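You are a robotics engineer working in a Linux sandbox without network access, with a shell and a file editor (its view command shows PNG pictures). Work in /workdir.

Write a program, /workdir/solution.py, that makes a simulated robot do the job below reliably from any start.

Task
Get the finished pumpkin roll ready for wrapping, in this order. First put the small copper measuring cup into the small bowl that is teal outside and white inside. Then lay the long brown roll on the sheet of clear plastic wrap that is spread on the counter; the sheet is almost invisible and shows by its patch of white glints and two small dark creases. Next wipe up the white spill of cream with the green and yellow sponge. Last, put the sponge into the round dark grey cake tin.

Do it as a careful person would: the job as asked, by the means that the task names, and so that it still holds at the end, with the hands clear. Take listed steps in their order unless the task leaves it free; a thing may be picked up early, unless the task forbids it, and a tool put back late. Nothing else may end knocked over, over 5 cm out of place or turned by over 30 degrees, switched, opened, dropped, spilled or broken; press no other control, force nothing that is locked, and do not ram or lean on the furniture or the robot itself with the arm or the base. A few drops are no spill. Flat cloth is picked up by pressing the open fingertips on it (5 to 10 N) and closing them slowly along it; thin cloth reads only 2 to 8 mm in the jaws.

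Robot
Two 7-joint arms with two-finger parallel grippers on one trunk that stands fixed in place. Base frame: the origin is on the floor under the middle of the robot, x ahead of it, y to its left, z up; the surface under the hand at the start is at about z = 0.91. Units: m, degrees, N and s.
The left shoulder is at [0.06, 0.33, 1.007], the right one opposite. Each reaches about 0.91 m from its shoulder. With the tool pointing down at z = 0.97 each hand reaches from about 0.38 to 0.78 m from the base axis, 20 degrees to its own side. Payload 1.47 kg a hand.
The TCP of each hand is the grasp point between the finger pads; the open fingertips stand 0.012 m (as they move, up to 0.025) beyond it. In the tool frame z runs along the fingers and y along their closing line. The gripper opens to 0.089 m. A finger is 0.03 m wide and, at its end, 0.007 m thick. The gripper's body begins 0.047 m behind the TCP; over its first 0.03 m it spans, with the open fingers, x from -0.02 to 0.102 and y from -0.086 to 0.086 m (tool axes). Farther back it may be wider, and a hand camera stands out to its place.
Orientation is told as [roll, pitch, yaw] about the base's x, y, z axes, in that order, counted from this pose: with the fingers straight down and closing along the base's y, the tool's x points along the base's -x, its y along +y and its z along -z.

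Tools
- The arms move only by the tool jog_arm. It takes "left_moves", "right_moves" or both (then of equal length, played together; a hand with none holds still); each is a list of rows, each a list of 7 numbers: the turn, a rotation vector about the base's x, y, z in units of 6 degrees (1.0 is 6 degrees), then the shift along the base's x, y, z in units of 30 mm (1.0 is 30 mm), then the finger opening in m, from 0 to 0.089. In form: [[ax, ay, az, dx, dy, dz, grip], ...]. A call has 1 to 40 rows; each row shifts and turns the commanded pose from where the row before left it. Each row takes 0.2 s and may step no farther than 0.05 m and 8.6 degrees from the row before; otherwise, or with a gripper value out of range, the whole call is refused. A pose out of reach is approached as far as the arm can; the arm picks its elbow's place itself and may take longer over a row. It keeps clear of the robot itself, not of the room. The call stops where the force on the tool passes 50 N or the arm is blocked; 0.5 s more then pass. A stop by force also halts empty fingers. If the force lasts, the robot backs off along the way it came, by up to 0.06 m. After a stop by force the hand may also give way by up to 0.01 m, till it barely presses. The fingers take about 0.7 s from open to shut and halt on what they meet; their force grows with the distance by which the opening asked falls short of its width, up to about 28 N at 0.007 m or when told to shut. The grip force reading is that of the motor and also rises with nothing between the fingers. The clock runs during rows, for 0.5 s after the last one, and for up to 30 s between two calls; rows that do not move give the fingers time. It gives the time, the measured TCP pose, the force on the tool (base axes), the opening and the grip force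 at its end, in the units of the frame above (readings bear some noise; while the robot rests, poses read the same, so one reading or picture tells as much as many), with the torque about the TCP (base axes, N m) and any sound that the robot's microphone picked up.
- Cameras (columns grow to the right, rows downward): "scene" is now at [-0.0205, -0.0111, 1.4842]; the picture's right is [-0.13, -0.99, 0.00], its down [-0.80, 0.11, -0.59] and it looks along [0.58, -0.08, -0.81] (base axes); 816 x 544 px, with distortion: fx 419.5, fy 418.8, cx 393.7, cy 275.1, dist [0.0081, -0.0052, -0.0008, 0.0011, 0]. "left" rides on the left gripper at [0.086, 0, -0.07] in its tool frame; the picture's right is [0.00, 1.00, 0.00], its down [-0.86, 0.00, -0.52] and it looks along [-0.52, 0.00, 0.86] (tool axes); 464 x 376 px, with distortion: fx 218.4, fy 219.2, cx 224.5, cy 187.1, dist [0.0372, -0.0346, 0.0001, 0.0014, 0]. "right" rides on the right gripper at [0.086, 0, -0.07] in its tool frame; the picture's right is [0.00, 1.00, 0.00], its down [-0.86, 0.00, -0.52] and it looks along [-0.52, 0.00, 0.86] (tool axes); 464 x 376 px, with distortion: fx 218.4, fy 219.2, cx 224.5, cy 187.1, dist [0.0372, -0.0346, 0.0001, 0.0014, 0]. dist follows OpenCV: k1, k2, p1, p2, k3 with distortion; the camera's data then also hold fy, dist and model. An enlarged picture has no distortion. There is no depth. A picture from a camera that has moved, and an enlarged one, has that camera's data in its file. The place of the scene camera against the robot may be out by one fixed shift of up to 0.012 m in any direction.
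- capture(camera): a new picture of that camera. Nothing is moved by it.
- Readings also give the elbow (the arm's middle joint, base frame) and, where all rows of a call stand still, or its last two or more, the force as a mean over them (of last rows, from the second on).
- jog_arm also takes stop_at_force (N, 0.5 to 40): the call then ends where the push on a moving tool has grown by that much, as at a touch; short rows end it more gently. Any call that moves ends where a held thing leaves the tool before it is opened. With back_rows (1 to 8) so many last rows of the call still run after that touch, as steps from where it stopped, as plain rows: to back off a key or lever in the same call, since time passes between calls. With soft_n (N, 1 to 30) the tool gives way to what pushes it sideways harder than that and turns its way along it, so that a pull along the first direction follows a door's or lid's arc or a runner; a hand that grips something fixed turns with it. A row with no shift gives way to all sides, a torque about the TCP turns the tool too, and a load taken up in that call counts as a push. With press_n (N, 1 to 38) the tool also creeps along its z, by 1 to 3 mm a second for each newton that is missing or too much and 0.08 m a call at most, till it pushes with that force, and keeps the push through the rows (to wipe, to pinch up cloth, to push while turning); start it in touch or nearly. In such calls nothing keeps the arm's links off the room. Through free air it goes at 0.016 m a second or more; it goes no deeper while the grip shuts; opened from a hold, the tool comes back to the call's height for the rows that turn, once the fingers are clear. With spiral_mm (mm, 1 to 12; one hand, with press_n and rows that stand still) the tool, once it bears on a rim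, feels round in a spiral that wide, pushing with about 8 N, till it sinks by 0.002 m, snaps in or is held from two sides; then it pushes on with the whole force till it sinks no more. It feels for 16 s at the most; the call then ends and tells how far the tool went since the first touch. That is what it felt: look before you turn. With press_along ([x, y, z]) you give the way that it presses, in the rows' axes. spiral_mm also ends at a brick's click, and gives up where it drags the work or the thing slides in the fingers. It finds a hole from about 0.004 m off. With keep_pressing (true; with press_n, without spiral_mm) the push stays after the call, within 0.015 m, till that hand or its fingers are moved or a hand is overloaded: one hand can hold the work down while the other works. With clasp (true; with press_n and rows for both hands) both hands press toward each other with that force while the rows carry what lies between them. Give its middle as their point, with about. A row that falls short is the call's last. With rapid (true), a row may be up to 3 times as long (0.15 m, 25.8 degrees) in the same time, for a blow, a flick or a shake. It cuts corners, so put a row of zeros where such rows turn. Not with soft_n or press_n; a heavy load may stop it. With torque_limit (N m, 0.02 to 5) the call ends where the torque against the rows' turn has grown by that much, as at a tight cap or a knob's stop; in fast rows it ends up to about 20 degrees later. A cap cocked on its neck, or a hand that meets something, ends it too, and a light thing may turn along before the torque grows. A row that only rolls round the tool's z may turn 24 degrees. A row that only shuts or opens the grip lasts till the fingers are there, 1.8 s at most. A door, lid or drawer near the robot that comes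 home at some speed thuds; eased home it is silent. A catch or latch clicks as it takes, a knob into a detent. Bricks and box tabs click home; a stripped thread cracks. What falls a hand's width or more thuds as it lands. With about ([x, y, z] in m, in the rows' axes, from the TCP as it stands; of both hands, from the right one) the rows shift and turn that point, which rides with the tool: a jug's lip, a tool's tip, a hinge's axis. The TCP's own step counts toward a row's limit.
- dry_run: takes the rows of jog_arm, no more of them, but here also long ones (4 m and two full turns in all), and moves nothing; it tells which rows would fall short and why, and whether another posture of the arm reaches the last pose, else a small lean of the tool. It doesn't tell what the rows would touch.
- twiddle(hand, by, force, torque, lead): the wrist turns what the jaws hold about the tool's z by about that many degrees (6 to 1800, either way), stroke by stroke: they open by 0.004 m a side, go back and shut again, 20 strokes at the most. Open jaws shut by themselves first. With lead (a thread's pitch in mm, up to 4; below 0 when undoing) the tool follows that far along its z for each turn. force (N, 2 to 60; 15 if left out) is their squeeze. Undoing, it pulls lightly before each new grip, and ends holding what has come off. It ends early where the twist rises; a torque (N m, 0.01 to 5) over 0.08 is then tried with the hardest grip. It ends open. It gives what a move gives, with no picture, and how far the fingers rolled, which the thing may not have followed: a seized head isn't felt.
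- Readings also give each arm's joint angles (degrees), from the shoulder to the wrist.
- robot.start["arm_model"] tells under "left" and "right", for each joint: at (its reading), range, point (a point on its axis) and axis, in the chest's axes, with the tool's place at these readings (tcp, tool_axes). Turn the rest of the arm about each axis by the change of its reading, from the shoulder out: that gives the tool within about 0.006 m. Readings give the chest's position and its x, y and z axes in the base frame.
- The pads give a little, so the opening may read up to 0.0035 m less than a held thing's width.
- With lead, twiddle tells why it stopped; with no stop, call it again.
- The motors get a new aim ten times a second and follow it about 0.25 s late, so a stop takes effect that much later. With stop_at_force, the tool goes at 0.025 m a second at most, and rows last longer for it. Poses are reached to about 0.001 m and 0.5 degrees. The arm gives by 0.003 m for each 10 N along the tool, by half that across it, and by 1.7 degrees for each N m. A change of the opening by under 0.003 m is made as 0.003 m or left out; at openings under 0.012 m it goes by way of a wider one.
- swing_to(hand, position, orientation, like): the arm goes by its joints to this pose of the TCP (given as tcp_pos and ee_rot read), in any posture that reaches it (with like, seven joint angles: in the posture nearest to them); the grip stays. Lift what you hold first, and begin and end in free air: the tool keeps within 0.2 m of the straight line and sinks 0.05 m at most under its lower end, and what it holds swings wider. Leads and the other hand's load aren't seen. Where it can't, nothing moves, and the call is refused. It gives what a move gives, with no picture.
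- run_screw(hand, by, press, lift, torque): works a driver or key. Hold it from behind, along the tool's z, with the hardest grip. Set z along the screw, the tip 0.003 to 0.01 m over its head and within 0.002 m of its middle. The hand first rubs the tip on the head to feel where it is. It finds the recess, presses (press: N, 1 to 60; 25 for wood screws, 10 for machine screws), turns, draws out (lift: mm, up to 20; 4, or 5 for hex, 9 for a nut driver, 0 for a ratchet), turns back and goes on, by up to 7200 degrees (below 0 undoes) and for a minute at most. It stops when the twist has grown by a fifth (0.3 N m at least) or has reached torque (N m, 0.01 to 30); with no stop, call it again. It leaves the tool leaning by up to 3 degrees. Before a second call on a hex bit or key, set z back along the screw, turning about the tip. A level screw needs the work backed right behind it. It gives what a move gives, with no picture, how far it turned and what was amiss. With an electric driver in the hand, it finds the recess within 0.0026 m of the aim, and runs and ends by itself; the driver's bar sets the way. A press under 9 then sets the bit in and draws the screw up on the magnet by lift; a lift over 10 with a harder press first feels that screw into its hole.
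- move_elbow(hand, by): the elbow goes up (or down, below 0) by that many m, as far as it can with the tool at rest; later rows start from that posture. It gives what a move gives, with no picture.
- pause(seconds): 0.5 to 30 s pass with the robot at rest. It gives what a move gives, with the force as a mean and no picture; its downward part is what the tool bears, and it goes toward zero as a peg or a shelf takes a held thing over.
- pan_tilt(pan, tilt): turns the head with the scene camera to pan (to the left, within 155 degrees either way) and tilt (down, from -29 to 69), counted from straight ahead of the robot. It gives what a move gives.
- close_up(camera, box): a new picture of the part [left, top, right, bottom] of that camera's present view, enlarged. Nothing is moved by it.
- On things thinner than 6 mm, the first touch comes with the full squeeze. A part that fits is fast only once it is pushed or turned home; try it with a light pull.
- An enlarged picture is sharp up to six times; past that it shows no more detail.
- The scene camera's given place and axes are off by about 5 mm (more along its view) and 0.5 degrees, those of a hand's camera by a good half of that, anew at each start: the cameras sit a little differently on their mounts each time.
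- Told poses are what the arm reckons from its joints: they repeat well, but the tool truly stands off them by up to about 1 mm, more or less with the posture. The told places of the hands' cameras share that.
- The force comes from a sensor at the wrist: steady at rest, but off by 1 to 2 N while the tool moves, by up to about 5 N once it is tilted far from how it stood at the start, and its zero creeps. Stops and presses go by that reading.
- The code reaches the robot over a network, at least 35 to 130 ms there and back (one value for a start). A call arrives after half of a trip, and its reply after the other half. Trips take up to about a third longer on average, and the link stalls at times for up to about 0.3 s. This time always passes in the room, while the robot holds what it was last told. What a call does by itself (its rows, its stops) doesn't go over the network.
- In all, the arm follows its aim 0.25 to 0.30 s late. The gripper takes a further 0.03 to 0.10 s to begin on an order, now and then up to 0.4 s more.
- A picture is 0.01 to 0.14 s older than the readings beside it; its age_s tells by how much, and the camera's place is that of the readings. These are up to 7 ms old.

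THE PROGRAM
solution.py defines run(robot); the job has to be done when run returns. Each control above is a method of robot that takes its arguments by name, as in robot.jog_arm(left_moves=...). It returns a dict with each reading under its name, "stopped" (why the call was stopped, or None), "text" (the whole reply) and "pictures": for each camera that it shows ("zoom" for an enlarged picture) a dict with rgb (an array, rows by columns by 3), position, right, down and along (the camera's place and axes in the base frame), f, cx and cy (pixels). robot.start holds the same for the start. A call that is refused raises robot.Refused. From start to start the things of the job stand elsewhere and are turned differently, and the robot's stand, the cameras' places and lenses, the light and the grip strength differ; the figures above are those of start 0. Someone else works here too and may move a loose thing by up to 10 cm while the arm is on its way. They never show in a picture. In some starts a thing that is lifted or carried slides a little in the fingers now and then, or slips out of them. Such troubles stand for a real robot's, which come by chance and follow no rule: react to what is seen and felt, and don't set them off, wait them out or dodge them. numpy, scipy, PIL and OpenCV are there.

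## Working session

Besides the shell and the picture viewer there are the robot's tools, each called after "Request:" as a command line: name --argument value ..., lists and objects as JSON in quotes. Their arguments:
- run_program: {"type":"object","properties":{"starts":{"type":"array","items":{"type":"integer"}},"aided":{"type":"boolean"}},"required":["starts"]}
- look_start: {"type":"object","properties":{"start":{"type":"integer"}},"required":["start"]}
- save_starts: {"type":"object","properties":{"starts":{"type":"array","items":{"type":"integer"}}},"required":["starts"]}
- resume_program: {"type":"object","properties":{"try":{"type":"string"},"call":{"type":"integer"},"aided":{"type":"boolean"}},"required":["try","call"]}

Start 0 reads:
time: 0.0
left_tcp_pos: [0.3177, 0.0437, 1.1757]
left_ee_rot: [0.2, -0.2, 0.2]
left_wrist_force: [0.0, 0.0, 0.0]
left_wrist_torque: [0.0, 0.0, 0.0]
left_grip_width: 0.0887
left_grasp_force: 0.0
left_joint angles: [37.2, -14.5, 8.8, 97.3, 2.0, 97.0, -133.8]
left_elbow: [0.0369, 0.3371, 1.304]
right_tcp_pos: [0.3364, -0.3192, 1.2788]
right_ee_rot: [0.1, 0.0, -0.2]
right_wrist_force: [0.0, 0.0, 0.0]
right_wrist_torque: [0.0, 0.0, 0.0]
right_grip_width: 0.0887
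right_grasp_force: 0.1
right_joint angles: [94.3, -43.2, -35.1, 81.7, -31.5, 131.1, -134.7]
right_elbow: [0.103, -0.4969, 1.2502]
chest position: [0.0001, -0.0001, 1.0071]
chest axes: [[1.0, -0.0002, 0.0], [0.0002, 1.0, 0.0], [0.0, 0.0, 1.0]]
head pan, tilt: [-7.7, 54.0]
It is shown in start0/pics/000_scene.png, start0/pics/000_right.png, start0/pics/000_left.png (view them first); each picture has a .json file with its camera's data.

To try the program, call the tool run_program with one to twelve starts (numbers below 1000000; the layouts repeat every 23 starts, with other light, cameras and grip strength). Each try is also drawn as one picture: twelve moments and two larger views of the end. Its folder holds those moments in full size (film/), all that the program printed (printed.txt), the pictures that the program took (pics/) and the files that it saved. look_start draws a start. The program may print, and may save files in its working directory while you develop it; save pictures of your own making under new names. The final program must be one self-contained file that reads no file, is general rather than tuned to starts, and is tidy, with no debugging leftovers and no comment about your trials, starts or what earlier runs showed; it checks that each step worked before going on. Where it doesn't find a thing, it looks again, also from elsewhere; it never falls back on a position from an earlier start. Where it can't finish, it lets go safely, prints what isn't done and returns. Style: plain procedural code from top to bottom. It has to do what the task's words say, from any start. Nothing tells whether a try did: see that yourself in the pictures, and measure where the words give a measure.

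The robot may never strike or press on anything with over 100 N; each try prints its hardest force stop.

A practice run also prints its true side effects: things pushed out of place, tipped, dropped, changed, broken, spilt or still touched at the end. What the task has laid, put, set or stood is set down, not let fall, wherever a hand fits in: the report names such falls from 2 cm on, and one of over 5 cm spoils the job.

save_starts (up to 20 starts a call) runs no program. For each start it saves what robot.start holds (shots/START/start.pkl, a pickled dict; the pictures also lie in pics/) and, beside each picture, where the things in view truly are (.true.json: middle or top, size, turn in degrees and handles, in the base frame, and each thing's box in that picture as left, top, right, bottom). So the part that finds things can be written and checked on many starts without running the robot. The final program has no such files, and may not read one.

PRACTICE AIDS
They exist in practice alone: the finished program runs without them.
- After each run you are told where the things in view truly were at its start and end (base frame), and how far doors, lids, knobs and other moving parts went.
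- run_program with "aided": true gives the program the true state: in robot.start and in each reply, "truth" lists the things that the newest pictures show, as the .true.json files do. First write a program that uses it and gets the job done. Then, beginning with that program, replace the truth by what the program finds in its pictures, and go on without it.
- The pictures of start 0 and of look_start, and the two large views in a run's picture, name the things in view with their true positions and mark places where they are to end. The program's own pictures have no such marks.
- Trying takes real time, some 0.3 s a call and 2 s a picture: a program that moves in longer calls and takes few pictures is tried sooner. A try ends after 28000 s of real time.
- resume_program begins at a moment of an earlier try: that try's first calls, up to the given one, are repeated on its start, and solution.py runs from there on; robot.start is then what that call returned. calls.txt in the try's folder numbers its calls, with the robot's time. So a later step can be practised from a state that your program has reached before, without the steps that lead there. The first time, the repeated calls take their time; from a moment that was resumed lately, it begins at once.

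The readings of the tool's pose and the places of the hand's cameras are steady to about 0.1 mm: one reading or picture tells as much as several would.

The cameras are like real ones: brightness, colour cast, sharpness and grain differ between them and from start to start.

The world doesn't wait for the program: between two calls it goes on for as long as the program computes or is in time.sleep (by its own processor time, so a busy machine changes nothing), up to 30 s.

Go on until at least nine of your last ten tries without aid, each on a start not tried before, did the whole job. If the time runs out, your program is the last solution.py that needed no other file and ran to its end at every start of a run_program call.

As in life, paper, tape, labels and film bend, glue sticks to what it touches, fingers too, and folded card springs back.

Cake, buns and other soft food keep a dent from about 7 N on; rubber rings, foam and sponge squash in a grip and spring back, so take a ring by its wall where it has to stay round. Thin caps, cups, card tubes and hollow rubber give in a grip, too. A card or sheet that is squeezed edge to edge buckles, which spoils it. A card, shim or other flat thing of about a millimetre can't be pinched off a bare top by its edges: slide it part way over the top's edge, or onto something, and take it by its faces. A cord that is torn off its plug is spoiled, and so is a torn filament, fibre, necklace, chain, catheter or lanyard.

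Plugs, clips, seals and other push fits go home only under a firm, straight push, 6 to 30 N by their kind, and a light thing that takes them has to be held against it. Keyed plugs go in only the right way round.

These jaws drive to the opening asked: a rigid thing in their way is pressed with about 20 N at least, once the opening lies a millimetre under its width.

```bash
cd /workdir; ls -laR . | head -50; cat start0/pics/*.json; nproc; free -g; python3 -c "import cv2, scipy, numpy; print(cv2.__version__, scipy.__version__, numpy.__version__)"; pip list 2>/dev/null
```

```text
.:
total 16
drwxr-xr-x  4 agent agent 4096 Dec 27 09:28 .
drwxr-xr-x 22 root  root  4096 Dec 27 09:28 ..
drwxr-xr-x  2 agent agent 4096 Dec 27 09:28 pics
drwxr-xr-x  3 agent agent 4096 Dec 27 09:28 start0

./pics:
total 8
drwxr-xr-x 2 agent agent 4096 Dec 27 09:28 .
drwxr-xr-x 4 agent agent 4096 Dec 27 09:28 ..

./start0:
total 12
drwxr-xr-x 3 agent agent 4096 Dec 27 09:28 .
drwxr-xr-x 4 agent agent 4096 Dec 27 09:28 ..
drwxr-xr-x 2 agent agent 4096 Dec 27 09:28 pics

./start0/pics:
total 1228
drwxr-xr-x 2 agent agent   4096 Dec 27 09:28 .
drwxr-xr-x 3 agent agent   4096 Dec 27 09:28 ..
-rw-r--r-- 1 agent agent    273 Jan  1  1970 000_left.json
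-rw-r--r-- 1 agent agent 286665 Jan  1  1970 000_left.png
-rw-r--r-- 1 agent agent    272 Jan  1  1970 000_right.json
-rw-r--r-- 1 agent agent 301978 Jan  1  1970 000_right.png
-rw-r--r-- 1 agent agent    280 Jan  1  1970 000_scene.json
-rw-r--r-- 1 agent agent 643136 Jan  1  1970 000_scene.png
{"position": [0.2312, 0.0438, 1.2449], "right": [-0.0036, 1.0, 0.0042], "down": [0.8541, 0.0009, 0.5201], "along": [0.5201, 0.0054, -0.8541], "f": 218.4, "cx": 224.5, "cy": 187.1, "fy": 219.2, "dist": [0.0372, -0.0346, 0.0001, 0.0014, 0], "model": "radial", "age_s": 0.031}{"position": [0.2491, -0.3189, 1.3483], "right": [0.0032, 1.0, 0.0028], "down": [0.855, -0.0042, 0.5185], "along": [0.5185, 0.0007, -0.855], "f": 218.4, "cx": 224.5, "cy": 187.1, "fy": 219.2, "dist": [0.0372, -0.0346, 0.0001, 0.0014, 0], "model": "radial", "age_s": 0.015}{"position": [-0.0205, -0.0111, 1.4842], "right": [-0.1347, -0.9909, 0.0], "down": [-0.8021, 0.1091, -0.5871], "along": [0.5818, -0.0791, -0.8095], "f": 419.5, "cx": 393.7, "cy": 275.1, "fy": 418.8, "dist": [0.0081, -0.0052, -0.0008, 0.0011, 0], "model": "radial", "age_s": 0.021}2
               total        used        free      shared  buff/cache   available
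Mem:               3           0           3           0           0           3
Swap:              0           0           0
4.12.0 1.16.1 2.3.5
```

View /workdir/start0/pics/000_scene.png

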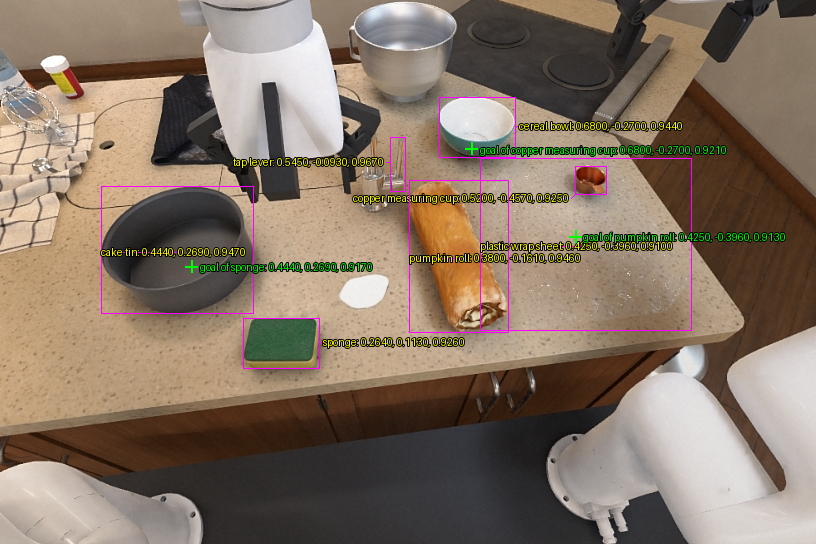

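View /workdir/start0/pics/000_left.png

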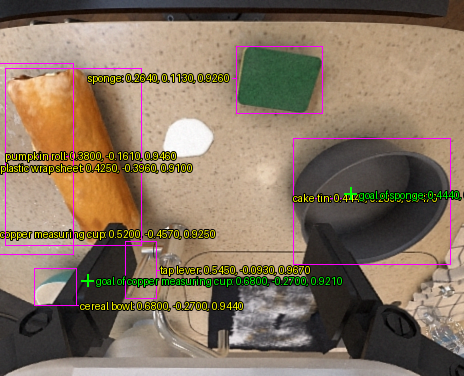

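View /workdir/start0/pics/000_right.png

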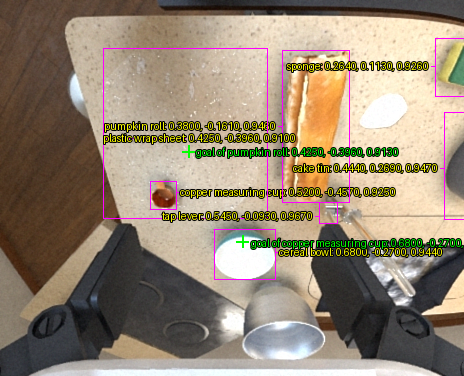

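Request:
save_starts --starts '[0,1,2,3,4,5,6,7,8,9,10,11,12,13,14,15,16,17,18,19]'

```text
shots/0: start.pkl, pics/000_scene.true.json, pics/000_right.true.json, pics/000_left.true.json
shots/1: start.pkl, pics/000_scene.true.json, pics/000_right.true.json, pics/000_left.true.json
shots/2: start.pkl, pics/000_scene.true.json, pics/000_right.true.json, pics/000_left.true.json
shots/3: start.pkl, pics/000_scene.true.json, pics/000_right.true.json, pics/000_left.true.json
shots/4: start.pkl, pics/000_scene.true.json, pics/000_right.true.json, pics/000_left.true.json
shots/5: start.pkl, pics/000_scene.true.json, pics/000_right.true.json, pics/000_left.true.json
shots/6: start.pkl, pics/000_scene.true.json, pics/000_right.true.json, pics/000_left.true.json
shots/7: start.pkl, pics/000_scene.true.json, pics/000_right.true.json, pics/000_left.true.json
shots/8: start.pkl, pics/000_scene.true.json, pics/000_right.true.json, pics/000_left.true.json
shots/9: start.pkl, pics/000_scene.true.json, pics/000_right.true.json, pics/000_left.true.json
shots/10: start.pkl, pics/000_scene.true.json, pics/000_right.true.json, pics/000_left.true.json
shots/11: start.pkl, pics/000_scene.true.json, pics/000_right.true.json, pics/000_left.true.json
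shots/12: start.pkl, pics/000_scene.true.json, pics/000_right.true.json, pics/000_left.true.json
shots/13: start.pkl, pics/000_scene.true.json, pics/000_right.true.json, pics/000_left.true.json
shots/14: start.pkl, pics/000_scene.true.json, pics/000_right.true.json, pics/000_left.true.json
shots/15: start.pkl, pics/000_scene.true.json, pics/000_right.true.json, pics/000_left.true.json
shots/16: start.pkl, pics/000_scene.true.json, pics/000_right.true.json, pics/000_left.true.json
shots/17: start.pkl, pics/000_scene.true.json, pics/000_right.true.json, pics/000_left.true.json
shots/18: start.pkl, pics/000_scene.true.json, pics/000_right.true.json, pics/000_left.true.json
shots/19: start.pkl, pics/000_scene.true.json, pics/000_right.true.json, pics/000_left.true.json
```

```bash
cd /workdir; ls -R shots/0; cat shots/0/pics/000_scene.true.json; echo; python3 -c "
import pickle
d=pickle.load(open('shots/0/start.pkl','rb'))
for k,v in d.items():
    if k=='pictures':
        for c,p in v.items(): print(c,{kk:(vv if kk!='rgb' else vv.shape) for kk,vv in p.items()})
    else: print(k,repr(v))
"
```

```text
shots/0:
pics
start.pkl

shots/0/pics:
000_left.json
000_left.png
000_left.true.json
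000_right.json
000_right.png
000_right.true.json
000_scene.json
000_scene.png
000_scene.true.json
{"time_s": 0.0, "things": [{"name": "copper measuring cup", "centre": [0.52, -0.457, 0.925], "size": [0.074, 0.056, 0.03], "yaw": -178.0, "tilt": 0, "foot_top_z": [0.91, 0.94], "box": [575, 166, 606, 194]}, {"name": "cereal bowl", "centre": [0.68, -0.27, 0.944], "size": [0.15, 0.148, 0.068], "yaw": -90.0, "tilt": 0, "foot_top_z": [0.91, 0.978], "box": [439, 97, 515, 157]}, {"name": "pumpkin roll", "centre": [0.38, -0.161, 0.946], "corners": [[0.507, -0.19, 0.947], [0.497, -0.111, 0.933], [0.253, -0.131, 0.953], [0.261, -0.213, 0.945]], "top_z": 0.991, "box": [409, 180, 508, 332]}, {"name": "plastic wrap sheet", "centre": [0.425, -0.396, 0.91], "corners": [[0.605, -0.545, 0.91], [0.605, -0.32, 0.91], [0.245, -0.245, 0.91], [0.3, -0.543, 0.915]], "top_z": 0.917, "own_corners": [[0.245, -0.245, 0.91], [0.312, -0.495, 0.91], [0.605, -0.545, 0.91], [0.536, -0.327, 0.91]], "lies_open": 0.96, "box": [480, 158, 691, 330]}, {"name": "sponge", "centre": [0.264, 0.113, 0.926], "corners": [[0.3, 0.153, 0.927], [0.24, 0.161, 0.913], [0.228, 0.073, 0.913], [0.288, 0.065, 0.913]], "top_z": 0.942, "box": [243, 318, 319, 368]}, {"name": "cake tin", "centre": [0.444, 0.269, 0.947], "size": [0.21, 0.207, 0.075], "yaw": 86.0, "tilt": 0, "foot_top_z": [0.91, 0.985], "box": [101, 186, 253, 313]}, {"name": "tap lever", "centre": [0.545, -0.093, 0.967], "handles": [[0.545, -0.099, 1.025]], "moves": "turns", "axis": [0.0, -1.0, 0.0], "pivot": [0.545, -0.09, 0.955], "now": 0.0, "shut_open": [0.0, 55.0], "box": [390, 137, 405, 191]}]}
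stopped None
text 'time: 0.0\nleft_tcp_pos: [0.3177, 0.0437, 1.1757]\nleft_ee_rot: [0.2, -0.2, 0.2]\nleft_wrist_force: [0.0, 0.0, 0.0]\nleft_wrist_torque: [0.0, 0.0, 0.0]\nleft_grip_width: 0.0887\nleft_grasp_force: 0.0\nleft_joint angles: [37.2, -14.5, 8.8, 97.3, 2.0, 97.0, -133.8]\nleft_elbow: [0.0369, 0.3371, 1.304]\nright_tcp_pos: [0.3364, -0.3192, 1.2788]\nright_ee_rot: [0.1, 0.0, -0.2]\nright_wrist_force: [0.0, 0.0, 0.0]\nright_wrist_torque: [0.0, 0.0, 0.0]\nright_grip_width: 0.0887\nright_grasp_force: 0.1\nright_joint angles: [94.3, -43.2, -35.1, 81.7, -31.5, 131.1, -134.7]\nright_elbow: [0.103, -0.4969, 1.2502]\nchest position: [0.0001, -0.0001, 1.0071]\nchest axes: [[1.0, -0.0002, 0.0], [0.0002, 1.0, 0.0], [0.0, 0.0, 1.0]]\nhead pan, tilt: [-7.7, 54.0]'
time 0.0
left_tcp_pos [0.3177, 0.0437, 1.1757]
left_ee_rot [0.2, -0.2, 0.2]
left_wrist_force [0.0, 0.0, 0.0]
left_wrist_torque [0.0, 0.0, 0.0]
left_grip_width 0.0887
left_grasp_force 0.0
left_joint angles [37.2, -14.5, 8.8, 97.3, 2.0, 97.0, -133.8]
left_elbow [0.0369, 0.3371, 1.304]
right_tcp_pos [0.3364, -0.3192, 1.2788]
right_ee_rot [0.1, 0.0, -0.2]
right_wrist_force [0.0, 0.0, 0.0]
right_wrist_torque [0.0, 0.0, 0.0]
right_grip_width 0.0887
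right_grasp_force 0.1
right_joint angles [94.3, -43.2, -35.1, 81.7, -31.5, 131.1, -134.7]
right_elbow [0.103, -0.4969, 1.2502]
chest position [0.0001, -0.0001, 1.0071]
chest axes [[1.0, -0.0002, 0.0], [0.0002, 1.0, 0.0], [0.0, 0.0, 1.0]]
head pan, tilt [-7.7, 54.0]
scene {'position': array([-0.0205, -0.0111,  1.4842]), 'right': array([-0.1347, -0.9909,  0.    ]), 'down': array([-0.8021,  0.1091, -0.5871]), 'along': array([ 0.5818, -0.0791, -0.8095]), 'f': 419.5, 'cx': 393.7, 'cy': 275.1, 'fy': 418.8, 'dist': array([ 0.0081, -0.0052, -0.0008,  0.0011,  0.    ]), 'model': 'radial', 'age_s': 0.021, 'rgb': (544, 816, 3)}
right {'position': array([ 0.2491, -0.3189,  1.3483]), 'right': array([0.0032, 1.    , 0.0028]), 'down': array([ 0.855 , -0.0042,  0.5185]), 'along': array([ 5.185e-01,  7.000e-04, -8.550e-01]), 'f': 218.4, 'cx': 224.5, 'cy': 187.1, 'fy': 219.2, 'dist': array([ 0.0372, -0.0346,  0.0001,  0.0014,  0.    ]), 'model': 'radial', 'age_s': 0.015, 'rgb': (376, 464, 3)}
left {'position': array([0.2312, 0.0438, 1.2449]), 'right': array([-0.0036,  1.    ,  0.0042]), 'down': array([0.8541, 0.0009, 0.5201]), 'along': array([ 0.5201,  0.0054, -0.8541]), 'f': 218.4, 'cx': 224.5, 'cy': 187.1, 'fy': 219.2, 'dist': array([ 0.0372, -0.0346,  0.0001,  0.0014,  0.    ]), 'model': 'radial', 'age_s': 0.031, 'rgb': (376, 464, 3)}
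arm_model {'left': {'at': [37.21, -14.46, 8.82, 97.28, 1.97, 97.04, -133.77], 'range': [[-175.0, 175.0], [-116.0, 118.0], [-175.0, 175.0], [-3.0, 181.0], [-175.0, 175.0], [-95.0, 178.0], [-175.0, 175.0]], 'point': [[0.06, 0.33, 0.0], [0.06, 0.33, 0.0], [0.0017, 0.3742, 0.2837], [0.0369, 0.3375, 0.2967], [0.2642, 0.0976, 0.4154], [0.2642, 0.0976, 0.4154], [0.3173, 0.0432, 0.3183]], 'axis': [[0.0, 0.0, -1.0], [0.6047, 0.7964, 0.0], [0.1989, -0.151, -0.9683], [0.7158, 0.6973, 0.0383], [-0.6892, 0.7142, -0.1221], [0.7192, 0.6948, 0.0042], [-0.0027, -0.0033, 1.0]], 'slides': [False, False, False, False, False, False, False], 'tcp': [0.3177, 0.0437, 0.1685], 'tool_axes': [[-1.0, -0.0042, -0.0027], [-0.0042, 1.0, 0.0033], [0.0027, 0.0033, -1.0]]}, 'right': {'at': [94.35, -43.23, -35.11, 81.7, -31.53, 131.15, -134.67], 'range': [[-175.0, 175.0], [-116.0, 118.0], [-175.0, 175.0], [-3.0, 181.0], [-175.0, 175.0], [-95.0, 178.0], [-175.0, 175.0]], 'point': [[0.06, -0.33, 0.0], [0.06, -0.33, 0.0], [0.0752, -0.5301, 0.2135], [0.103, -0.4966, 0.2429], [0.2826, -0.3737, 0.5184], [0.2826, -0.3737, 0.5184], [0.3363, -0.3195, 0.4216]], 'axis': [[0.0, 0.0, 1.0], [-0.9971, -0.0758, 0.0], [0.052, -0.683, 0.7286], [-0.8475, 0.3558, 0.3939], [0.5302, 0.5327, 0.6596], [-0.7094, 0.7048, 0.0011], [0.0007, 0.0023, -1.0]], 'slides': [False, False, False, False, False, False, False], 'tcp': [0.3364, -0.3192, 0.2718], 'tool_axes': [[-1.0, 0.0025, -0.0007], [0.0025, 1.0, 0.0023], [0.0007, 0.0023, -1.0]]}}
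```

Request:
save_starts --starts '[20,21,22,23,24,25,26,27,28,29,30,31,32,33,34,35,36,37,38,39]'

```text
shots/20: start.pkl, pics/000_scene.true.json, pics/000_right.true.json, pics/000_left.true.json
shots/21: start.pkl, pics/000_scene.true.json, pics/000_right.true.json, pics/000_left.true.json
shots/22: start.pkl, pics/000_scene.true.json, pics/000_right.true.json, pics/000_left.true.json
shots/23: start.pkl, pics/000_scene.true.json, pics/000_right.true.json, pics/000_left.true.json
shots/24: start.pkl, pics/000_scene.true.json, pics/000_right.true.json, pics/000_left.true.json
shots/25: start.pkl, pics/000_scene.true.json, pics/000_right.true.json, pics/000_left.true.json
shots/26: start.pkl, pics/000_scene.true.json, pics/000_right.true.json, pics/000_left.true.json
shots/27: start.pkl, pics/000_scene.true.json, pics/000_right.true.json, pics/000_left.true.json
shots/28: start.pkl, pics/000_scene.true.json, pics/000_right.true.json, pics/000_left.true.json
shots/29: start.pkl, pics/000_scene.true.json, pics/000_right.true.json, pics/000_left.true.json
shots/30: start.pkl, pics/000_scene.true.json, pics/000_right.true.json, pics/000_left.true.json
shots/31: start.pkl, pics/000_scene.true.json, pics/000_right.true.json, pics/000_left.true.json
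shots/32: start.pkl, pics/000_scene.true.json, pics/000_right.true.json, pics/000_left.true.json
shots/33: start.pkl, pics/000_scene.true.json, pics/000_right.true.json, pics/000_left.true.json
shots/34: start.pkl, pics/000_scene.true.json, pics/000_right.true.json, pics/000_left.true.json
shots/35: start.pkl, pics/000_scene.true.json, pics/000_right.true.json, pics/000_left.true.json
shots/36: start.pkl, pics/000_scene.true.json, pics/000_right.true.json, pics/000_left.true.json
shots/37: start.pkl, pics/000_scene.true.json, pics/000_right.true.json, pics/000_left.true.json
shots/38: start.pkl, pics/000_scene.true.json, pics/000_right.true.json, pics/000_left.true.json
shots/39: start.pkl, pics/000_scene.true.json, pics/000_right.true.json, pics/000_left.true.json
```

```bash
cd /workdir; mkdir -p dev; cat > dev/tab.py <<'E'
import pickle, json, numpy as np
for s in range(40):
    d=pickle.load(open(f'shots/{s}/start.pkl','rb'))
    T={}
    for c in ['scene','left','right']:
        for t in json.load(open(f'shots/{s}/pics/000_{c}.true.json'))['things']:
            T.setdefault(t['name'],t)
    print('---',s,'L',d['left_tcp_pos'],d['left_ee_rot'],'R',d['right_tcp_pos'],d['right_ee_rot'],d['head pan, tilt'],d['pictures']['scene']['position'],d['chest position'])
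    if s<23:
      for n,t in T.items():
        print('   ',n[:14].ljust(14),t['centre'],t.get('size',''),t.get('yaw',''),t.get('own_corners',t.get('corners','')) if 'sponge' not in n else '', t.get('top_z',''),t.get('lies_open',''))
E
python3 dev/tab.py
```

```text
--- 0 L [0.3177, 0.0437, 1.1757] [0.2, -0.2, 0.2] R [0.3364, -0.3192, 1.2788] [0.1, 0.0, -0.2] [-7.7, 54.0] [-0.0205 -0.0111  1.4842] [0.0001, -0.0001, 1.0071]
    copper measuri [0.52, -0.457, 0.925] [0.074, 0.056, 0.03] -178.0   
    cereal bowl    [0.68, -0.27, 0.944] [0.15, 0.148, 0.068] -90.0   
    pumpkin roll   [0.38, -0.161, 0.946]   [[0.507, -0.19, 0.947], [0.497, -0.111, 0.933], [0.253, -0.131, 0.953], [0.261, -0.213, 0.945]] 0.991 
    plastic wrap s [0.425, -0.396, 0.91]   [[0.245, -0.245, 0.91], [0.312, -0.495, 0.91], [0.605, -0.545, 0.91], [0.536, -0.327, 0.91]] 0.917 0.96
    sponge         [0.264, 0.113, 0.926]    0.942 
    cake tin       [0.444, 0.269, 0.947] [0.21, 0.207, 0.075] 86.0   
    tap lever      [0.545, -0.093, 0.967]     
--- 1 L [0.3187, 0.0306, 1.1759] [0.0, 0.0, 0.0] R [0.3269, -0.3301, 1.2294] [-0.1, 0.0, 0.0] [2.2, 54.6] [-0.0205  0.0031  1.4835] [0.0002, -0.0002, 1.007]
    copper measuri [0.433, -0.484, 0.925] [0.074, 0.056, 0.03] -7.0   
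    cereal bowl    [0.68, -0.27, 0.944] [0.15, 0.148, 0.068] -90.0   
    pumpkin roll   [0.38, -0.161, 0.946]   [[0.507, -0.19, 0.947], [0.497, -0.11, 0.933], [0.253, -0.131, 0.953], [0.261, -0.213, 0.945]] 0.991 
    plastic wrap s [0.425, -0.396, 0.91]   [[0.245, -0.245, 0.91], [0.312, -0.495, 0.91], [0.605, -0.545, 0.91], [0.536, -0.327, 0.91]] 0.917 0.96
    sponge         [0.28, 0.093, 0.926]    0.942 
    cake tin       [0.309, 0.329, 0.947] [0.21, 0.207, 0.075] -20.0   
    tap lever      [0.545, -0.093, 0.967]     
--- 2 L [0.3182, 0.0374, 1.1757] [0.0, 0.0, -0.1] R [0.3275, -0.3296, 1.2302] [0.0, -0.1, 0.1] [-12.5, 50.7] [-0.0178 -0.0187  1.4892] [0.0, -0.0001, 1.0071]
    copper measuri [0.391, -0.413, 0.925] [0.074, 0.056, 0.03] 128.0   
    cereal bowl    [0.64, -0.157, 0.944] [0.15, 0.148, 0.068] -179.0   
    pumpkin roll   [0.38, -0.161, 0.946]   [[0.507, -0.19, 0.947], [0.497, -0.11, 0.933], [0.253, -0.131, 0.953], [0.261, -0.213, 0.945]] 0.991 
    plastic wrap s [0.425, -0.396, 0.91]   [[0.245, -0.245, 0.91], [0.312, -0.495, 0.91], [0.605, -0.545, 0.91], [0.536, -0.327, 0.91]] 0.917 0.96
    sponge         [0.298, 0.253, 0.926]    0.942 
    cake tin       [0.485, 0.186, 0.947] [0.21, 0.207, 0.075] 98.0   
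    tap lever      [0.545, -0.093, 0.967]     
--- 3 L [0.3091, 0.0842, 1.2499] [0.0, 0.0, 0.0] R [0.3272, -0.3299, 1.2292] [0.0, 0.0, -0.1] [2.5, 45.4] [-0.0101  0.0039  1.4975] [-0.0001, 0.0002, 1.0071]
    copper measuri [0.543, -0.252, 0.925] [0.074, 0.056, 0.03] 80.0   
    cereal bowl    [0.68, -0.22, 0.944] [0.15, 0.148, 0.068] -90.0   
    pumpkin roll   [0.38, -0.111, 0.946]   [[0.507, -0.14, 0.947], [0.497, -0.06, 0.933], [0.253, -0.081, 0.953], [0.261, -0.163, 0.945]] 0.991 
    plastic wrap s [0.425, -0.346, 0.91]   [[0.245, -0.195, 0.91], [0.312, -0.445, 0.91], [0.605, -0.495, 0.91], [0.536, -0.277, 0.91]] 0.917 0.96
    sponge         [0.373, 0.162, 0.926]    0.942 
    cake tin       [0.361, 0.364, 0.947] [0.21, 0.207, 0.075] 19.0   
    tap lever      [0.545, -0.043, 0.967]     
--- 4 L [0.3778, 0.104, 1.1756] [0.0, 0.1, 0.1] R [0.3271, -0.3299, 1.2296] [0.1, 0.0, 0.0] [-1.7, 44.9] [-0.0095 -0.0028  1.4983] [0.0001, 0.0, 1.0071]
    copper measuri [0.511, -0.33, 0.925] [0.074, 0.056, 0.03] 21.0   
    cereal bowl    [0.7, -0.421, 0.944] [0.15, 0.148, 0.068] 76.0   
    pumpkin roll   [0.38, -0.161, 0.946]   [[0.507, -0.19, 0.947], [0.497, -0.11, 0.933], [0.253, -0.131, 0.953], [0.261, -0.213, 0.945]] 0.991 
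    plastic wrap s [0.425, -0.396, 0.91]   [[0.245, -0.245, 0.91], [0.312, -0.495, 0.91], [0.605, -0.545, 0.91], [0.536, -0.327, 0.91]] 0.917 0.96
    sponge         [0.259, 0.232, 0.926]    0.942 
    cake tin       [0.449, 0.375, 0.947] [0.21, 0.207, 0.075] 12.0   
    tap lever      [0.545, -0.093, 0.967]     
--- 5 L [0.3198, -0.0197, 1.176] [0.0, 0.0, 0.0] R [0.0684, -0.7303, 1.2113] [0.0, 0.0, 0.0] [-28.3, 46.2] [-0.0218 -0.0432  1.4961] [0.0002, 0.0, 1.0069]
    copper measuri [0.329, -0.767, 0.925] [0.074, 0.056, 0.03] -170.0   
    cereal bowl    [0.73, -0.62, 0.944] [0.15, 0.148, 0.068] -90.0   
    pumpkin roll   [0.43, -0.511, 0.946]   [[0.557, -0.54, 0.947], [0.547, -0.46, 0.933], [0.303, -0.481, 0.953], [0.311, -0.563, 0.945]] 0.991 
    plastic wrap s [0.475, -0.746, 0.91]   [[0.295, -0.595, 0.91], [0.362, -0.845, 0.91], [0.655, -0.895, 0.91], [0.586, -0.677, 0.91]] 0.917 0.96
    sponge         [0.318, -0.029, 0.926]    0.942 
    cake tin       [0.514, -0.056, 0.947] [0.21, 0.207, 0.075] 0.0   
--- 6 L [0.3145, 0.0638, 1.2413] [0.0, 0.0, 0.0] R [0.327, -0.3301, 1.2294] [0.0, 0.0, 0.0] [-1.0, 45.6] [-0.0103 -0.0016  1.497 ] [0.0001, 0.0001, 1.0069]
    copper measuri [0.512, -0.468, 0.925] [0.074, 0.056, 0.03] 105.0   
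    cereal bowl    [0.68, -0.22, 0.944] [0.15, 0.148, 0.068] -90.0   
    pumpkin roll   [0.38, -0.111, 0.946]   [[0.507, -0.14, 0.947], [0.497, -0.06, 0.933], [0.253, -0.081, 0.953], [0.261, -0.163, 0.945]] 0.991 
    plastic wrap s [0.425, -0.346, 0.91]   [[0.245, -0.195, 0.91], [0.312, -0.445, 0.91], [0.605, -0.495, 0.91], [0.536, -0.277, 0.91]] 0.917 0.96
    sponge         [0.267, 0.228, 0.926]    0.942 
    cake tin       [0.46, 0.392, 0.947] [0.21, 0.207, 0.075] 166.0   
    tap lever      [0.545, -0.043, 0.967]     
--- 7 L [0.3148, 0.0596, 1.2608] [0.0, 0.0, 0.0] R [0.3131, -0.2363, 1.2075] [0.0, 0.0, 0.1] [-5.0, 52.8] [-0.0186 -0.0074  1.486 ] [0.0001, 0.0, 1.007]
    copper measuri [0.448, -0.394, 0.925] [0.074, 0.056, 0.03] -36.0   
    cereal bowl    [0.657, -0.142, 0.944] [0.15, 0.148, 0.068] 71.0   
    pumpkin roll   [0.38, -0.161, 0.946]   [[0.507, -0.19, 0.947], [0.497, -0.111, 0.933], [0.253, -0.131, 0.953], [0.261, -0.213, 0.945]] 0.991 
    plastic wrap s [0.425, -0.396, 0.91]   [[0.245, -0.245, 0.91], [0.312, -0.495, 0.91], [0.605, -0.545, 0.91], [0.536, -0.327, 0.91]] 0.917 0.96
    sponge         [0.264, 0.171, 0.926]    0.942 
    cake tin       [0.495, 0.302, 0.947] [0.21, 0.207, 0.075] 160.0   
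    tap lever      [0.545, -0.093, 0.967]     
--- 8 L [0.381, 0.09, 1.2226] [0.0, -0.1, -0.1] R [0.3579, -0.1587, 1.232] [0.0, 0.0, 0.0] [1.3, 47.2] [-0.0119  0.002   1.4946] [0.0001, 0.0001, 1.007]
    copper measuri [0.328, -0.314, 0.925] [0.074, 0.056, 0.03] -165.0   
    cereal bowl    [0.665, -0.098, 0.944] [0.15, 0.148, 0.068] -83.0   
    pumpkin roll   [0.38, -0.111, 0.946]   [[0.507, -0.14, 0.947], [0.497, -0.061, 0.933], [0.253, -0.081, 0.953], [0.261, -0.163, 0.945]] 0.991 
    plastic wrap s [0.425, -0.346, 0.91]   [[0.245, -0.195, 0.91], [0.312, -0.445, 0.91], [0.605, -0.495, 0.91], [0.536, -0.277, 0.91]] 0.917 0.96
    sponge         [0.255, 0.155, 0.926]    0.942 
    cake tin       [0.448, 0.418, 0.947] [0.21, 0.207, 0.075] -86.0   
    tap lever      [0.545, -0.043, 0.967]     
--- 9 L [0.3131, 0.0689, 1.2299] [0.1, 0.1, 0.1] R [0.4082, -0.2811, 1.2359] [0.0, 0.0, 0.0] [-12.3, 45.9] [-0.0127 -0.0195  1.4966] [0.0002, -0.0001, 1.0071]
    copper measuri [0.549, -0.528, 0.925] [0.074, 0.056, 0.03] 158.0   
    cereal bowl    [0.689, -0.156, 0.944] [0.15, 0.148, 0.068] 178.0   
    pumpkin roll   [0.38, -0.161, 0.946]   [[0.507, -0.19, 0.947], [0.497, -0.111, 0.933], [0.253, -0.131, 0.953], [0.261, -0.213, 0.945]] 0.991 
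    plastic wrap s [0.425, -0.396, 0.91]   [[0.245, -0.245, 0.91], [0.312, -0.495, 0.91], [0.605, -0.545, 0.91], [0.536, -0.327, 0.91]] 0.917 0.96
    sponge         [0.294, 0.193, 0.926]    0.942 
    cake tin       [0.499, 0.216, 0.947] [0.21, 0.207, 0.075] -78.0   
    tap lever      [0.545, -0.093, 0.967]     
--- 10 L [0.3815, 0.0889, 1.1758] [0.0, 0.0, 0.0] R [0.312, -0.2362, 1.2672] [0.0, 0.0, 0.0] [-5.4, 52.3] [-0.0181 -0.0079  1.4867] [0.0001, -0.0001, 1.007]
    copper measuri [0.25, -0.317, 0.925] [0.074, 0.056, 0.03] 151.0   
    cereal bowl    [0.686, -0.225, 0.944] [0.15, 0.148, 0.068] -90.0   
    pumpkin roll   [0.38, -0.161, 0.946]   [[0.507, -0.19, 0.947], [0.497, -0.11, 0.933], [0.253, -0.131, 0.953], [0.261, -0.213, 0.945]] 0.991 
    plastic wrap s [0.425, -0.396, 0.91]   [[0.245, -0.245, 0.91], [0.312, -0.495, 0.91], [0.605, -0.545, 0.91], [0.536, -0.327, 0.91]] 0.917 0.96
    sponge         [0.244, 0.203, 0.926]    0.942 
    cake tin       [0.489, 0.331, 0.947] [0.21, 0.207, 0.075] -116.0   
    tap lever      [0.545, -0.093, 0.967]     
--- 11 L [0.4581, 0.0661, 1.2075] [0.0, 0.0, 0.0] R [0.3051, -0.2455, 1.2849] [0.0, 0.0, 0.0] [-14.4, 45.4] [-0.013  -0.0229  1.4974] [-0.0002, -0.0001, 1.007]
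    copper measuri [0.486, -0.498, 0.925] [0.074, 0.056, 0.03] 42.0   
    cereal bowl    [0.704, -0.42, 0.944] [0.15, 0.148, 0.068] 13.0   
    pumpkin roll   [0.38, -0.161, 0.946]   [[0.507, -0.19, 0.947], [0.497, -0.11, 0.933], [0.253, -0.131, 0.953], [0.261, -0.213, 0.945]] 0.991 
    plastic wrap s [0.425, -0.396, 0.91]   [[0.245, -0.245, 0.91], [0.312, -0.495, 0.91], [0.605, -0.545, 0.91], [0.536, -0.327, 0.91]] 0.917 0.96
    sponge         [0.297, 0.192, 0.926]    0.942 
    cake tin       [0.508, 0.198, 0.947] [0.21, 0.207, 0.075] 105.0   
    tap lever      [0.545, -0.093, 0.967]     
    right sink cov [0.78, 0.097, 0.903] [0.295, 0.359, 0.012] -90.0   
--- 12 L [0.3909, 0.0156, 1.2742] [-0.1, 0.1, -0.1] R [0.2613, -0.6758, 1.2297] [0.0, 0.1, 0.0] [-1.9, 54.5] [-0.0203 -0.0028  1.4836] [-0.0001, -0.0001, 1.0071]
    copper measuri [0.405, -0.532, 0.925] [0.074, 0.056, 0.03] 21.0   
    cereal bowl    [0.68, -0.27, 0.944] [0.15, 0.148, 0.068] -90.0   
    pumpkin roll   [0.38, -0.161, 0.946]   [[0.507, -0.19, 0.947], [0.497, -0.11, 0.933], [0.253, -0.131, 0.953], [0.261, -0.213, 0.945]] 0.991 
    plastic wrap s [0.425, -0.396, 0.91]   [[0.245, -0.245, 0.91], [0.312, -0.495, 0.91], [0.605, -0.545, 0.91], [0.536, -0.327, 0.91]] 0.917 0.96
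    sponge         [0.445, 0.083, 0.926]    0.942 
    cake tin       [0.433, 0.357, 0.947] [0.21, 0.207, 0.075] 116.0   
    tap lever      [0.545, -0.093, 0.967]     
--- 13 L [0.3072, 0.0911, 1.2455] [0.0, 0.0, 0.0] R [0.327, -0.3301, 1.2293] [0.0, 0.0, 0.0] [-5.5, 49.4] [-0.0147 -0.0084  1.4911] [-0.0002, 0.0, 1.007]
    copper measuri [0.534, -0.395, 0.925] [0.074, 0.056, 0.03] -178.0   
    cereal bowl    [0.68, -0.17, 0.944] [0.15, 0.148, 0.068] -90.0   
    pumpkin roll   [0.38, -0.061, 0.946]   [[0.507, -0.09, 0.947], [0.497, -0.01, 0.933], [0.253, -0.031, 0.953], [0.261, -0.113, 0.945]] 0.991 
    plastic wrap s [0.425, -0.296, 0.91]   [[0.245, -0.145, 0.91], [0.312, -0.395, 0.91], [0.605, -0.445, 0.91], [0.536, -0.227, 0.91]] 0.917 0.96
    sponge         [0.249, 0.318, 0.926]    0.942 
    cake tin       [0.47, 0.27, 0.947] [0.21, 0.207, 0.075] -90.0   
    tap lever      [0.545, 0.007, 0.967]     
--- 14 L [0.3171, 0.0452, 1.1756] [0.0, 0.0, -0.1] R [0.2797, -0.2738, 1.2966] [-0.1, 0.0, 0.0] [-7.7, 49.5] [-0.0153 -0.0117  1.4909] [-0.0002, -0.0001, 1.0068]
    copper measuri [0.56, -0.474, 0.925] [0.074, 0.056, 0.03] 125.0   
    cereal bowl    [0.686, -0.216, 0.944] [0.15, 0.148, 0.068] -177.0   
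    pumpkin roll   [0.38, -0.161, 0.946]   [[0.507, -0.19, 0.947], [0.497, -0.11, 0.933], [0.253, -0.131, 0.953], [0.261, -0.213, 0.945]] 0.991 
    plastic wrap s [0.425, -0.396, 0.91]   [[0.245, -0.245, 0.91], [0.312, -0.495, 0.91], [0.605, -0.545, 0.91], [0.536, -0.327, 0.91]] 0.917 0.96
    sponge         [0.3, 0.1, 0.926]    0.942 
    cake tin       [0.343, 0.266, 0.947] [0.21, 0.207, 0.075] 178.0   
    tap lever      [0.545, -0.093, 0.967]     
--- 15 L [0.3858, 0.0667, 1.176] [0.0, 0.0, 0.0] R [0.3271, -0.3301, 1.23] [0.1, -0.1, 0.0] [-6.2, 51.4] [-0.0171 -0.0092  1.488 ] [0.0, -0.0001, 1.0071]
    copper measuri [0.391, -0.361, 0.925] [0.074, 0.056, 0.03] 155.0   
    cereal bowl    [0.68, -0.115, 0.944] [0.15, 0.148, 0.068] -95.0   
    pumpkin roll   [0.38, -0.161, 0.946]   [[0.507, -0.19, 0.947], [0.497, -0.11, 0.933], [0.253, -0.131, 0.953], [0.261, -0.213, 0.945]] 0.991 
    plastic wrap s [0.425, -0.396, 0.91]   [[0.245, -0.245, 0.91], [0.312, -0.495, 0.91], [0.605, -0.545, 0.91], [0.536, -0.327, 0.91]] 0.917 0.96
    sponge         [0.281, 0.195, 0.926]    0.942 
    cake tin       [0.479, 0.306, 0.947] [0.21, 0.207, 0.075] 86.0   
    tap lever      [0.545, -0.093, 0.967]     
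--- 16 L [0.3137, 0.0658, 1.276] [0.0, 0.0, 0.0] R [0.327, -0.3296, 1.2294] [0.0, 0.0, 0.0] [-0.7, 51.8] [-1.7100e-02 -1.0000e-03  1.4875e+00] [-0.0, -0.0001, 1.0069]
    copper measuri [0.338, -0.417, 0.925] [0.074, 0.056, 0.03] -64.0   
    cereal bowl    [0.68, -0.17, 0.944] [0.15, 0.148, 0.068] -90.0   
    pumpkin roll   [0.38, -0.061, 0.946]   [[0.507, -0.09, 0.947], [0.497, -0.01, 0.933], [0.253, -0.031, 0.953], [0.261, -0.113, 0.945]] 0.991 
    plastic wrap s [0.425, -0.296, 0.91]   [[0.245, -0.145, 0.91], [0.312, -0.395, 0.91], [0.605, -0.445, 0.91], [0.536, -0.227, 0.91]] 0.917 0.96
    sponge         [0.261, 0.229, 0.926]    0.942 
    cake tin       [0.493, 0.336, 0.947] [0.21, 0.207, 0.075] 112.0   
    tap lever      [0.545, 0.007, 0.967]     
--- 17 L [0.3916, -0.0006, 1.1758] [0.0, 0.0, 0.0] R [0.0685, -0.7307, 1.2095] [0.0, 0.0, 0.1] [-31.3, 47.4] [-0.0252 -0.0467  1.4942] [0.0001, -0.0001, 1.0071]
    copper measuri [0.368, -0.865, 0.925] [0.074, 0.056, 0.03] 141.0   
    cereal bowl    [0.667, -0.542, 0.944] [0.15, 0.148, 0.068] -99.0   
    pumpkin roll   [0.38, -0.561, 0.946]   [[0.507, -0.59, 0.947], [0.497, -0.511, 0.933], [0.253, -0.531, 0.953], [0.261, -0.613, 0.945]] 0.991 
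    plastic wrap s [0.425, -0.796, 0.91]   [[0.245, -0.645, 0.91], [0.312, -0.895, 0.91], [0.605, -0.945, 0.91], [0.536, -0.727, 0.91]] 0.917 0.96
    sponge         [0.241, -0.133, 0.926]    0.942 
    cake tin       [0.497, -0.22, 0.947] [0.21, 0.207, 0.075] 167.0   
--- 18 L [0.3643, 0.1435, 1.2501] [0.0, 0.0, 0.0] R [0.3274, -0.3302, 1.2292] [0.0, 0.0, -0.1] [0.1, 46.9] [-1.160e-02  1.000e-04  1.495e+00] [0.0, -0.0001, 1.007]
    copper measuri [0.402, -0.451, 0.925] [0.074, 0.056, 0.03] -179.0   
    cereal bowl    [0.667, -0.089, 0.944] [0.15, 0.148, 0.068] 22.0   
    pumpkin roll   [0.38, -0.111, 0.946]   [[0.507, -0.14, 0.947], [0.497, -0.06, 0.933], [0.253, -0.081, 0.953], [0.261, -0.163, 0.945]] 0.991 
    plastic wrap s [0.425, -0.346, 0.91]   [[0.245, -0.195, 0.91], [0.312, -0.445, 0.91], [0.605, -0.495, 0.91], [0.536, -0.277, 0.91]] 0.917 0.96
    sponge         [0.247, 0.297, 0.926]    0.942 
    cake tin       [0.475, 0.331, 0.947] [0.21, 0.207, 0.075] -83.0   
    tap lever      [0.545, -0.043, 0.967]     
--- 19 L [0.3179, 0.0398, 1.1758] [0.0, 0.0, 0.0] R [0.3651, -0.3334, 1.2486] [-0.1, 0.0, 0.1] [-4.2, 52.0] [-0.0175 -0.0062  1.4872] [-0.0001, -0.0001, 1.0073]
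    copper measuri [0.467, -0.529, 0.925] [0.074, 0.056, 0.03] -117.0   
    cereal bowl    [0.68, -0.27, 0.944] [0.15, 0.148, 0.068] -90.0   
    pumpkin roll   [0.38, -0.161, 0.946]   [[0.507, -0.19, 0.947], [0.497, -0.111, 0.933], [0.253, -0.131, 0.953], [0.261, -0.213, 0.945]] 0.991 
    plastic wrap s [0.425, -0.396, 0.91]   [[0.245, -0.245, 0.91], [0.312, -0.495, 0.91], [0.605, -0.545, 0.91], [0.536, -0.327, 0.91]] 0.917 0.96
    sponge         [0.242, 0.147, 0.926]    0.942 
    cake tin       [0.505, 0.215, 0.947] [0.21, 0.207, 0.075] -163.0   
    tap lever      [0.545, -0.093, 0.967]     
--- 20 L [0.3186, 0.0353, 1.1762] [0.0, 0.0, 0.0] R [0.327, -0.3298, 1.2293] [0.0, 0.0, 0.0] [-1.0, 48.3] [-0.0131 -0.0015  1.4929] [-0.0001, 0.0002, 1.007]
    copper measuri [0.465, -0.529, 0.925] [0.074, 0.056, 0.03] 100.0   
    cereal bowl    [0.68, -0.27, 0.944] [0.15, 0.148, 0.068] -90.0   
    pumpkin roll   [0.38, -0.161, 0.946]   [[0.507, -0.19, 0.947], [0.497, -0.11, 0.933], [0.253, -0.131, 0.953], [0.261, -0.213, 0.945]] 0.991 
    plastic wrap s [0.425, -0.396, 0.91]   [[0.245, -0.245, 0.91], [0.312, -0.495, 0.91], [0.605, -0.545, 0.91], [0.536, -0.327, 0.91]] 0.917 0.96
    sponge         [0.278, 0.224, 0.926]    0.942 
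    cake tin       [0.424, 0.41, 0.947] [0.21, 0.207, 0.075] -2.0   
    tap lever      [0.545, -0.093, 0.967]     
--- 21 L [0.3751, 0.1117, 1.2421] [-0.1, 0.0, -0.1] R [0.361, -0.1516, 1.2605] [-0.1, 0.0, -0.1] [5.5, 49.6] [-0.015   0.0083  1.4908] [0.0, 0.0, 1.007]
    copper measuri [0.545, -0.304, 0.925] [0.074, 0.056, 0.03] -82.0   
    cereal bowl    [0.68, -0.17, 0.944] [0.15, 0.148, 0.068] -90.0   
    pumpkin roll   [0.38, -0.061, 0.946]   [[0.507, -0.09, 0.947], [0.497, -0.01, 0.933], [0.253, -0.031, 0.953], [0.261, -0.113, 0.945]] 0.991 
    plastic wrap s [0.425, -0.296, 0.91]   [[0.245, -0.145, 0.91], [0.312, -0.395, 0.91], [0.605, -0.445, 0.91], [0.536, -0.227, 0.91]] 0.917 0.96
    sponge         [0.463, 0.171, 0.926]    0.942 
    cake tin       [0.464, 0.469, 0.947] [0.21, 0.207, 0.075] -51.0   
    tap lever      [0.545, 0.007, 0.967]     
--- 22 L [0.3084, 0.0869, 1.2781] [-0.1, -0.1, -0.1] R [0.3445, -0.1868, 1.2086] [0.0, -0.1, -0.1] [4.7, 44.1] [-0.009   0.0076  1.4995] [-0.0001, -0.0, 1.007]
    copper measuri [0.498, -0.423, 0.925] [0.074, 0.056, 0.03] 149.0   
    cereal bowl    [0.68, -0.17, 0.944] [0.15, 0.148, 0.068] -90.0   
    pumpkin roll   [0.38, -0.061, 0.946]   [[0.507, -0.09, 0.947], [0.497, -0.011, 0.933], [0.253, -0.031, 0.953], [0.261, -0.113, 0.945]] 0.991 
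    plastic wrap s [0.425, -0.296, 0.91]   [[0.245, -0.145, 0.91], [0.312, -0.395, 0.91], [0.605, -0.445, 0.91], [0.536, -0.227, 0.91]] 0.917 0.96
    sponge         [0.256, 0.383, 0.926]    0.942 
    cake tin       [0.5, 0.343, 0.947] [0.21, 0.207, 0.075] 75.0   
    tap lever      [0.545, 0.007, 0.967]     
--- 23 L [0.3155, 0.0561, 1.2763] [0.0, 0.0, 0.0] R [0.2981, -0.2537, 1.2555] [0.0, 0.0, -0.1] [-6.6, 54.9] [-0.0214 -0.0094  1.4831] [-0.0001, -0.0, 1.007]
--- 24 L [0.3912, 0.0112, 1.1759] [0.0, 0.0, 0.0] R [0.3272, -0.3295, 1.2294] [-0.1, -0.1, 0.0] [1.2, 49.8] [-0.0148  0.0018  1.4905] [-0.0, 0.0, 1.0067]
--- 25 L [0.3108, 0.0768, 1.2745] [0.0, 0.1, -0.1] R [0.3273, -0.3306, 1.2286] [0.3, 0.0, -0.2] [-7.1, 46.8] [-0.0122 -0.0111  1.4952] [0.0, -0.0, 1.0071]
--- 26 L [0.3111, 0.0741, 1.2492] [0.0, 0.1, -0.2] R [0.3267, -0.3305, 1.2299] [0.0, 0.0, -0.1] [2.5, 44.6] [-0.0094  0.004   1.4986] [0.0, -0.0002, 1.007]
--- 27 L [0.318, 0.0381, 1.1761] [0.1, -0.1, 0.0] R [0.3275, -0.3294, 1.2301] [0.1, -0.2, -0.1] [-0.9, 49.3] [-1.4300e-02 -1.4000e-03  1.4913e+00] [-0.0001, 0.0, 1.0068]
--- 28 L [0.3202, -0.0114, 1.1756] [0.1, 0.0, 0.0] R [0.1526, -0.6087, 1.2557] [-0.1, 0.0, 0.0] [-22.4, 44.8] [-0.0165 -0.0353  1.4983] [-0.0001, 0.0, 1.007]
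--- 29 L [0.3856, 0.0683, 1.2113] [0.0, 0.1, 0.0] R [0.3274, -0.3297, 1.2122] [0.0, 0.0, -0.1] [-1.8, 54.8] [-0.0208 -0.0026  1.4832] [0.0001, -0.0, 1.007]
--- 30 L [0.3112, 0.0777, 1.2809] [-0.1, 0.0, 0.0] R [0.3207, -0.2243, 1.2635] [0.0, 0.0, -0.1] [-8.5, 52.4] [-0.0188 -0.0125  1.4866] [0.0001, -0.0001, 1.0071]
--- 31 L [0.3598, 0.1552, 1.2309] [0.1, 0.1, 0.1] R [0.3312, -0.2072, 1.2] [0.0, 0.1, 0.0] [2.9, 56.4] [-0.0229  0.004   1.4809] [-0.0001, 0.0001, 1.007]
--- 32 L [0.3122, 0.0737, 1.2468] [-0.1, -0.1, -0.1] R [0.2978, -0.2547, 1.2894] [0.1, 0.0, 0.0] [-13.3, 51.2] [-0.0186 -0.0197  1.4885] [0.0001, 0.0002, 1.007]
--- 33 L [0.3139, 0.0631, 1.2827] [0.0, 0.0, -0.1] R [0.3117, -0.2371, 1.2268] [-0.1, 0.0, -0.3] [-3.7, 48.7] [-0.0137 -0.0057  1.4923] [-0.0001, 0.0, 1.0072]
--- 34 L [0.3917, -0.0005, 1.2743] [-0.1, 0.0, 0.1] R [0.2729, -0.2817, 1.2181] [0.0, -0.1, -0.2] [-15.2, 43.9] [-0.0119 -0.0245  1.4999] [0.0001, -0.0001, 1.007]
--- 35 L [0.3915, 0.005, 1.1757] [0.0, 0.0, 0.0] R [0.3271, -0.3303, 1.2293] [0.1, 0.0, 0.0] [-0.6, 45.7] [-1.040e-02 -9.000e-04  1.497e+00] [-0.0001, 0.0001, 1.007]
--- 36 L [0.3017, 0.1072, 1.2973] [0.1, 0.0, 0.0] R [0.3266, -0.3302, 1.2299] [0.0, 0.0, 0.0] [-7.4, 54.6] [-0.0211 -0.0105  1.4835] [0.0, 0.0001, 1.0069]
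--- 37 L [0.3199, 0.0189, 1.2549] [0.0, 0.0, 0.0] R [0.3197, -0.2263, 1.2278] [0.0, 0.0, 0.0] [-7.8, 45.8] [-0.0113 -0.0123  1.4967] [-0.0001, -0.0001, 1.007]
--- 38 L [0.3805, 0.0937, 1.2137] [0.0, 0.0, 0.0] R [0.4337, -0.33, 1.2139] [0.0, 0.0, -0.1] [-6.0, 48.4] [-0.0138 -0.0093  1.4927] [0.0, -0.0002, 1.0072]
--- 39 L [0.3766, 0.109, 1.2346] [0.0, 0.0, 0.0] R [0.4339, -0.3301, 1.2296] [0.0, 0.0, 0.0] [-2.3, 44.6] [-0.0094 -0.0037  1.4987] [0.0001, -0.0001, 1.0071]
```

```bash
cd /workdir; cat > dev/mont.py <<'E'
import pickle, numpy as np, cv2, sys
for k in range(4):
    ims=[]
    for s in range(k*6,k*6+6):
        d=pickle.load(open(f'shots/{s}/start.pkl','rb'))
        im=d['pictures']['scene']['rgb'][...,::-1].copy()
        cv2.putText(im,str(s),(10,30),0,1,(0,255,255),2)
        ims.append(im)
    cv2.imwrite(f'dev/m{k}.jpg',np.vstack([np.hstack(ims[i:i+2]) for i in (0,2,4)]),[1,92])
E
python3 dev/mont.py
```

```text
(no output)
```

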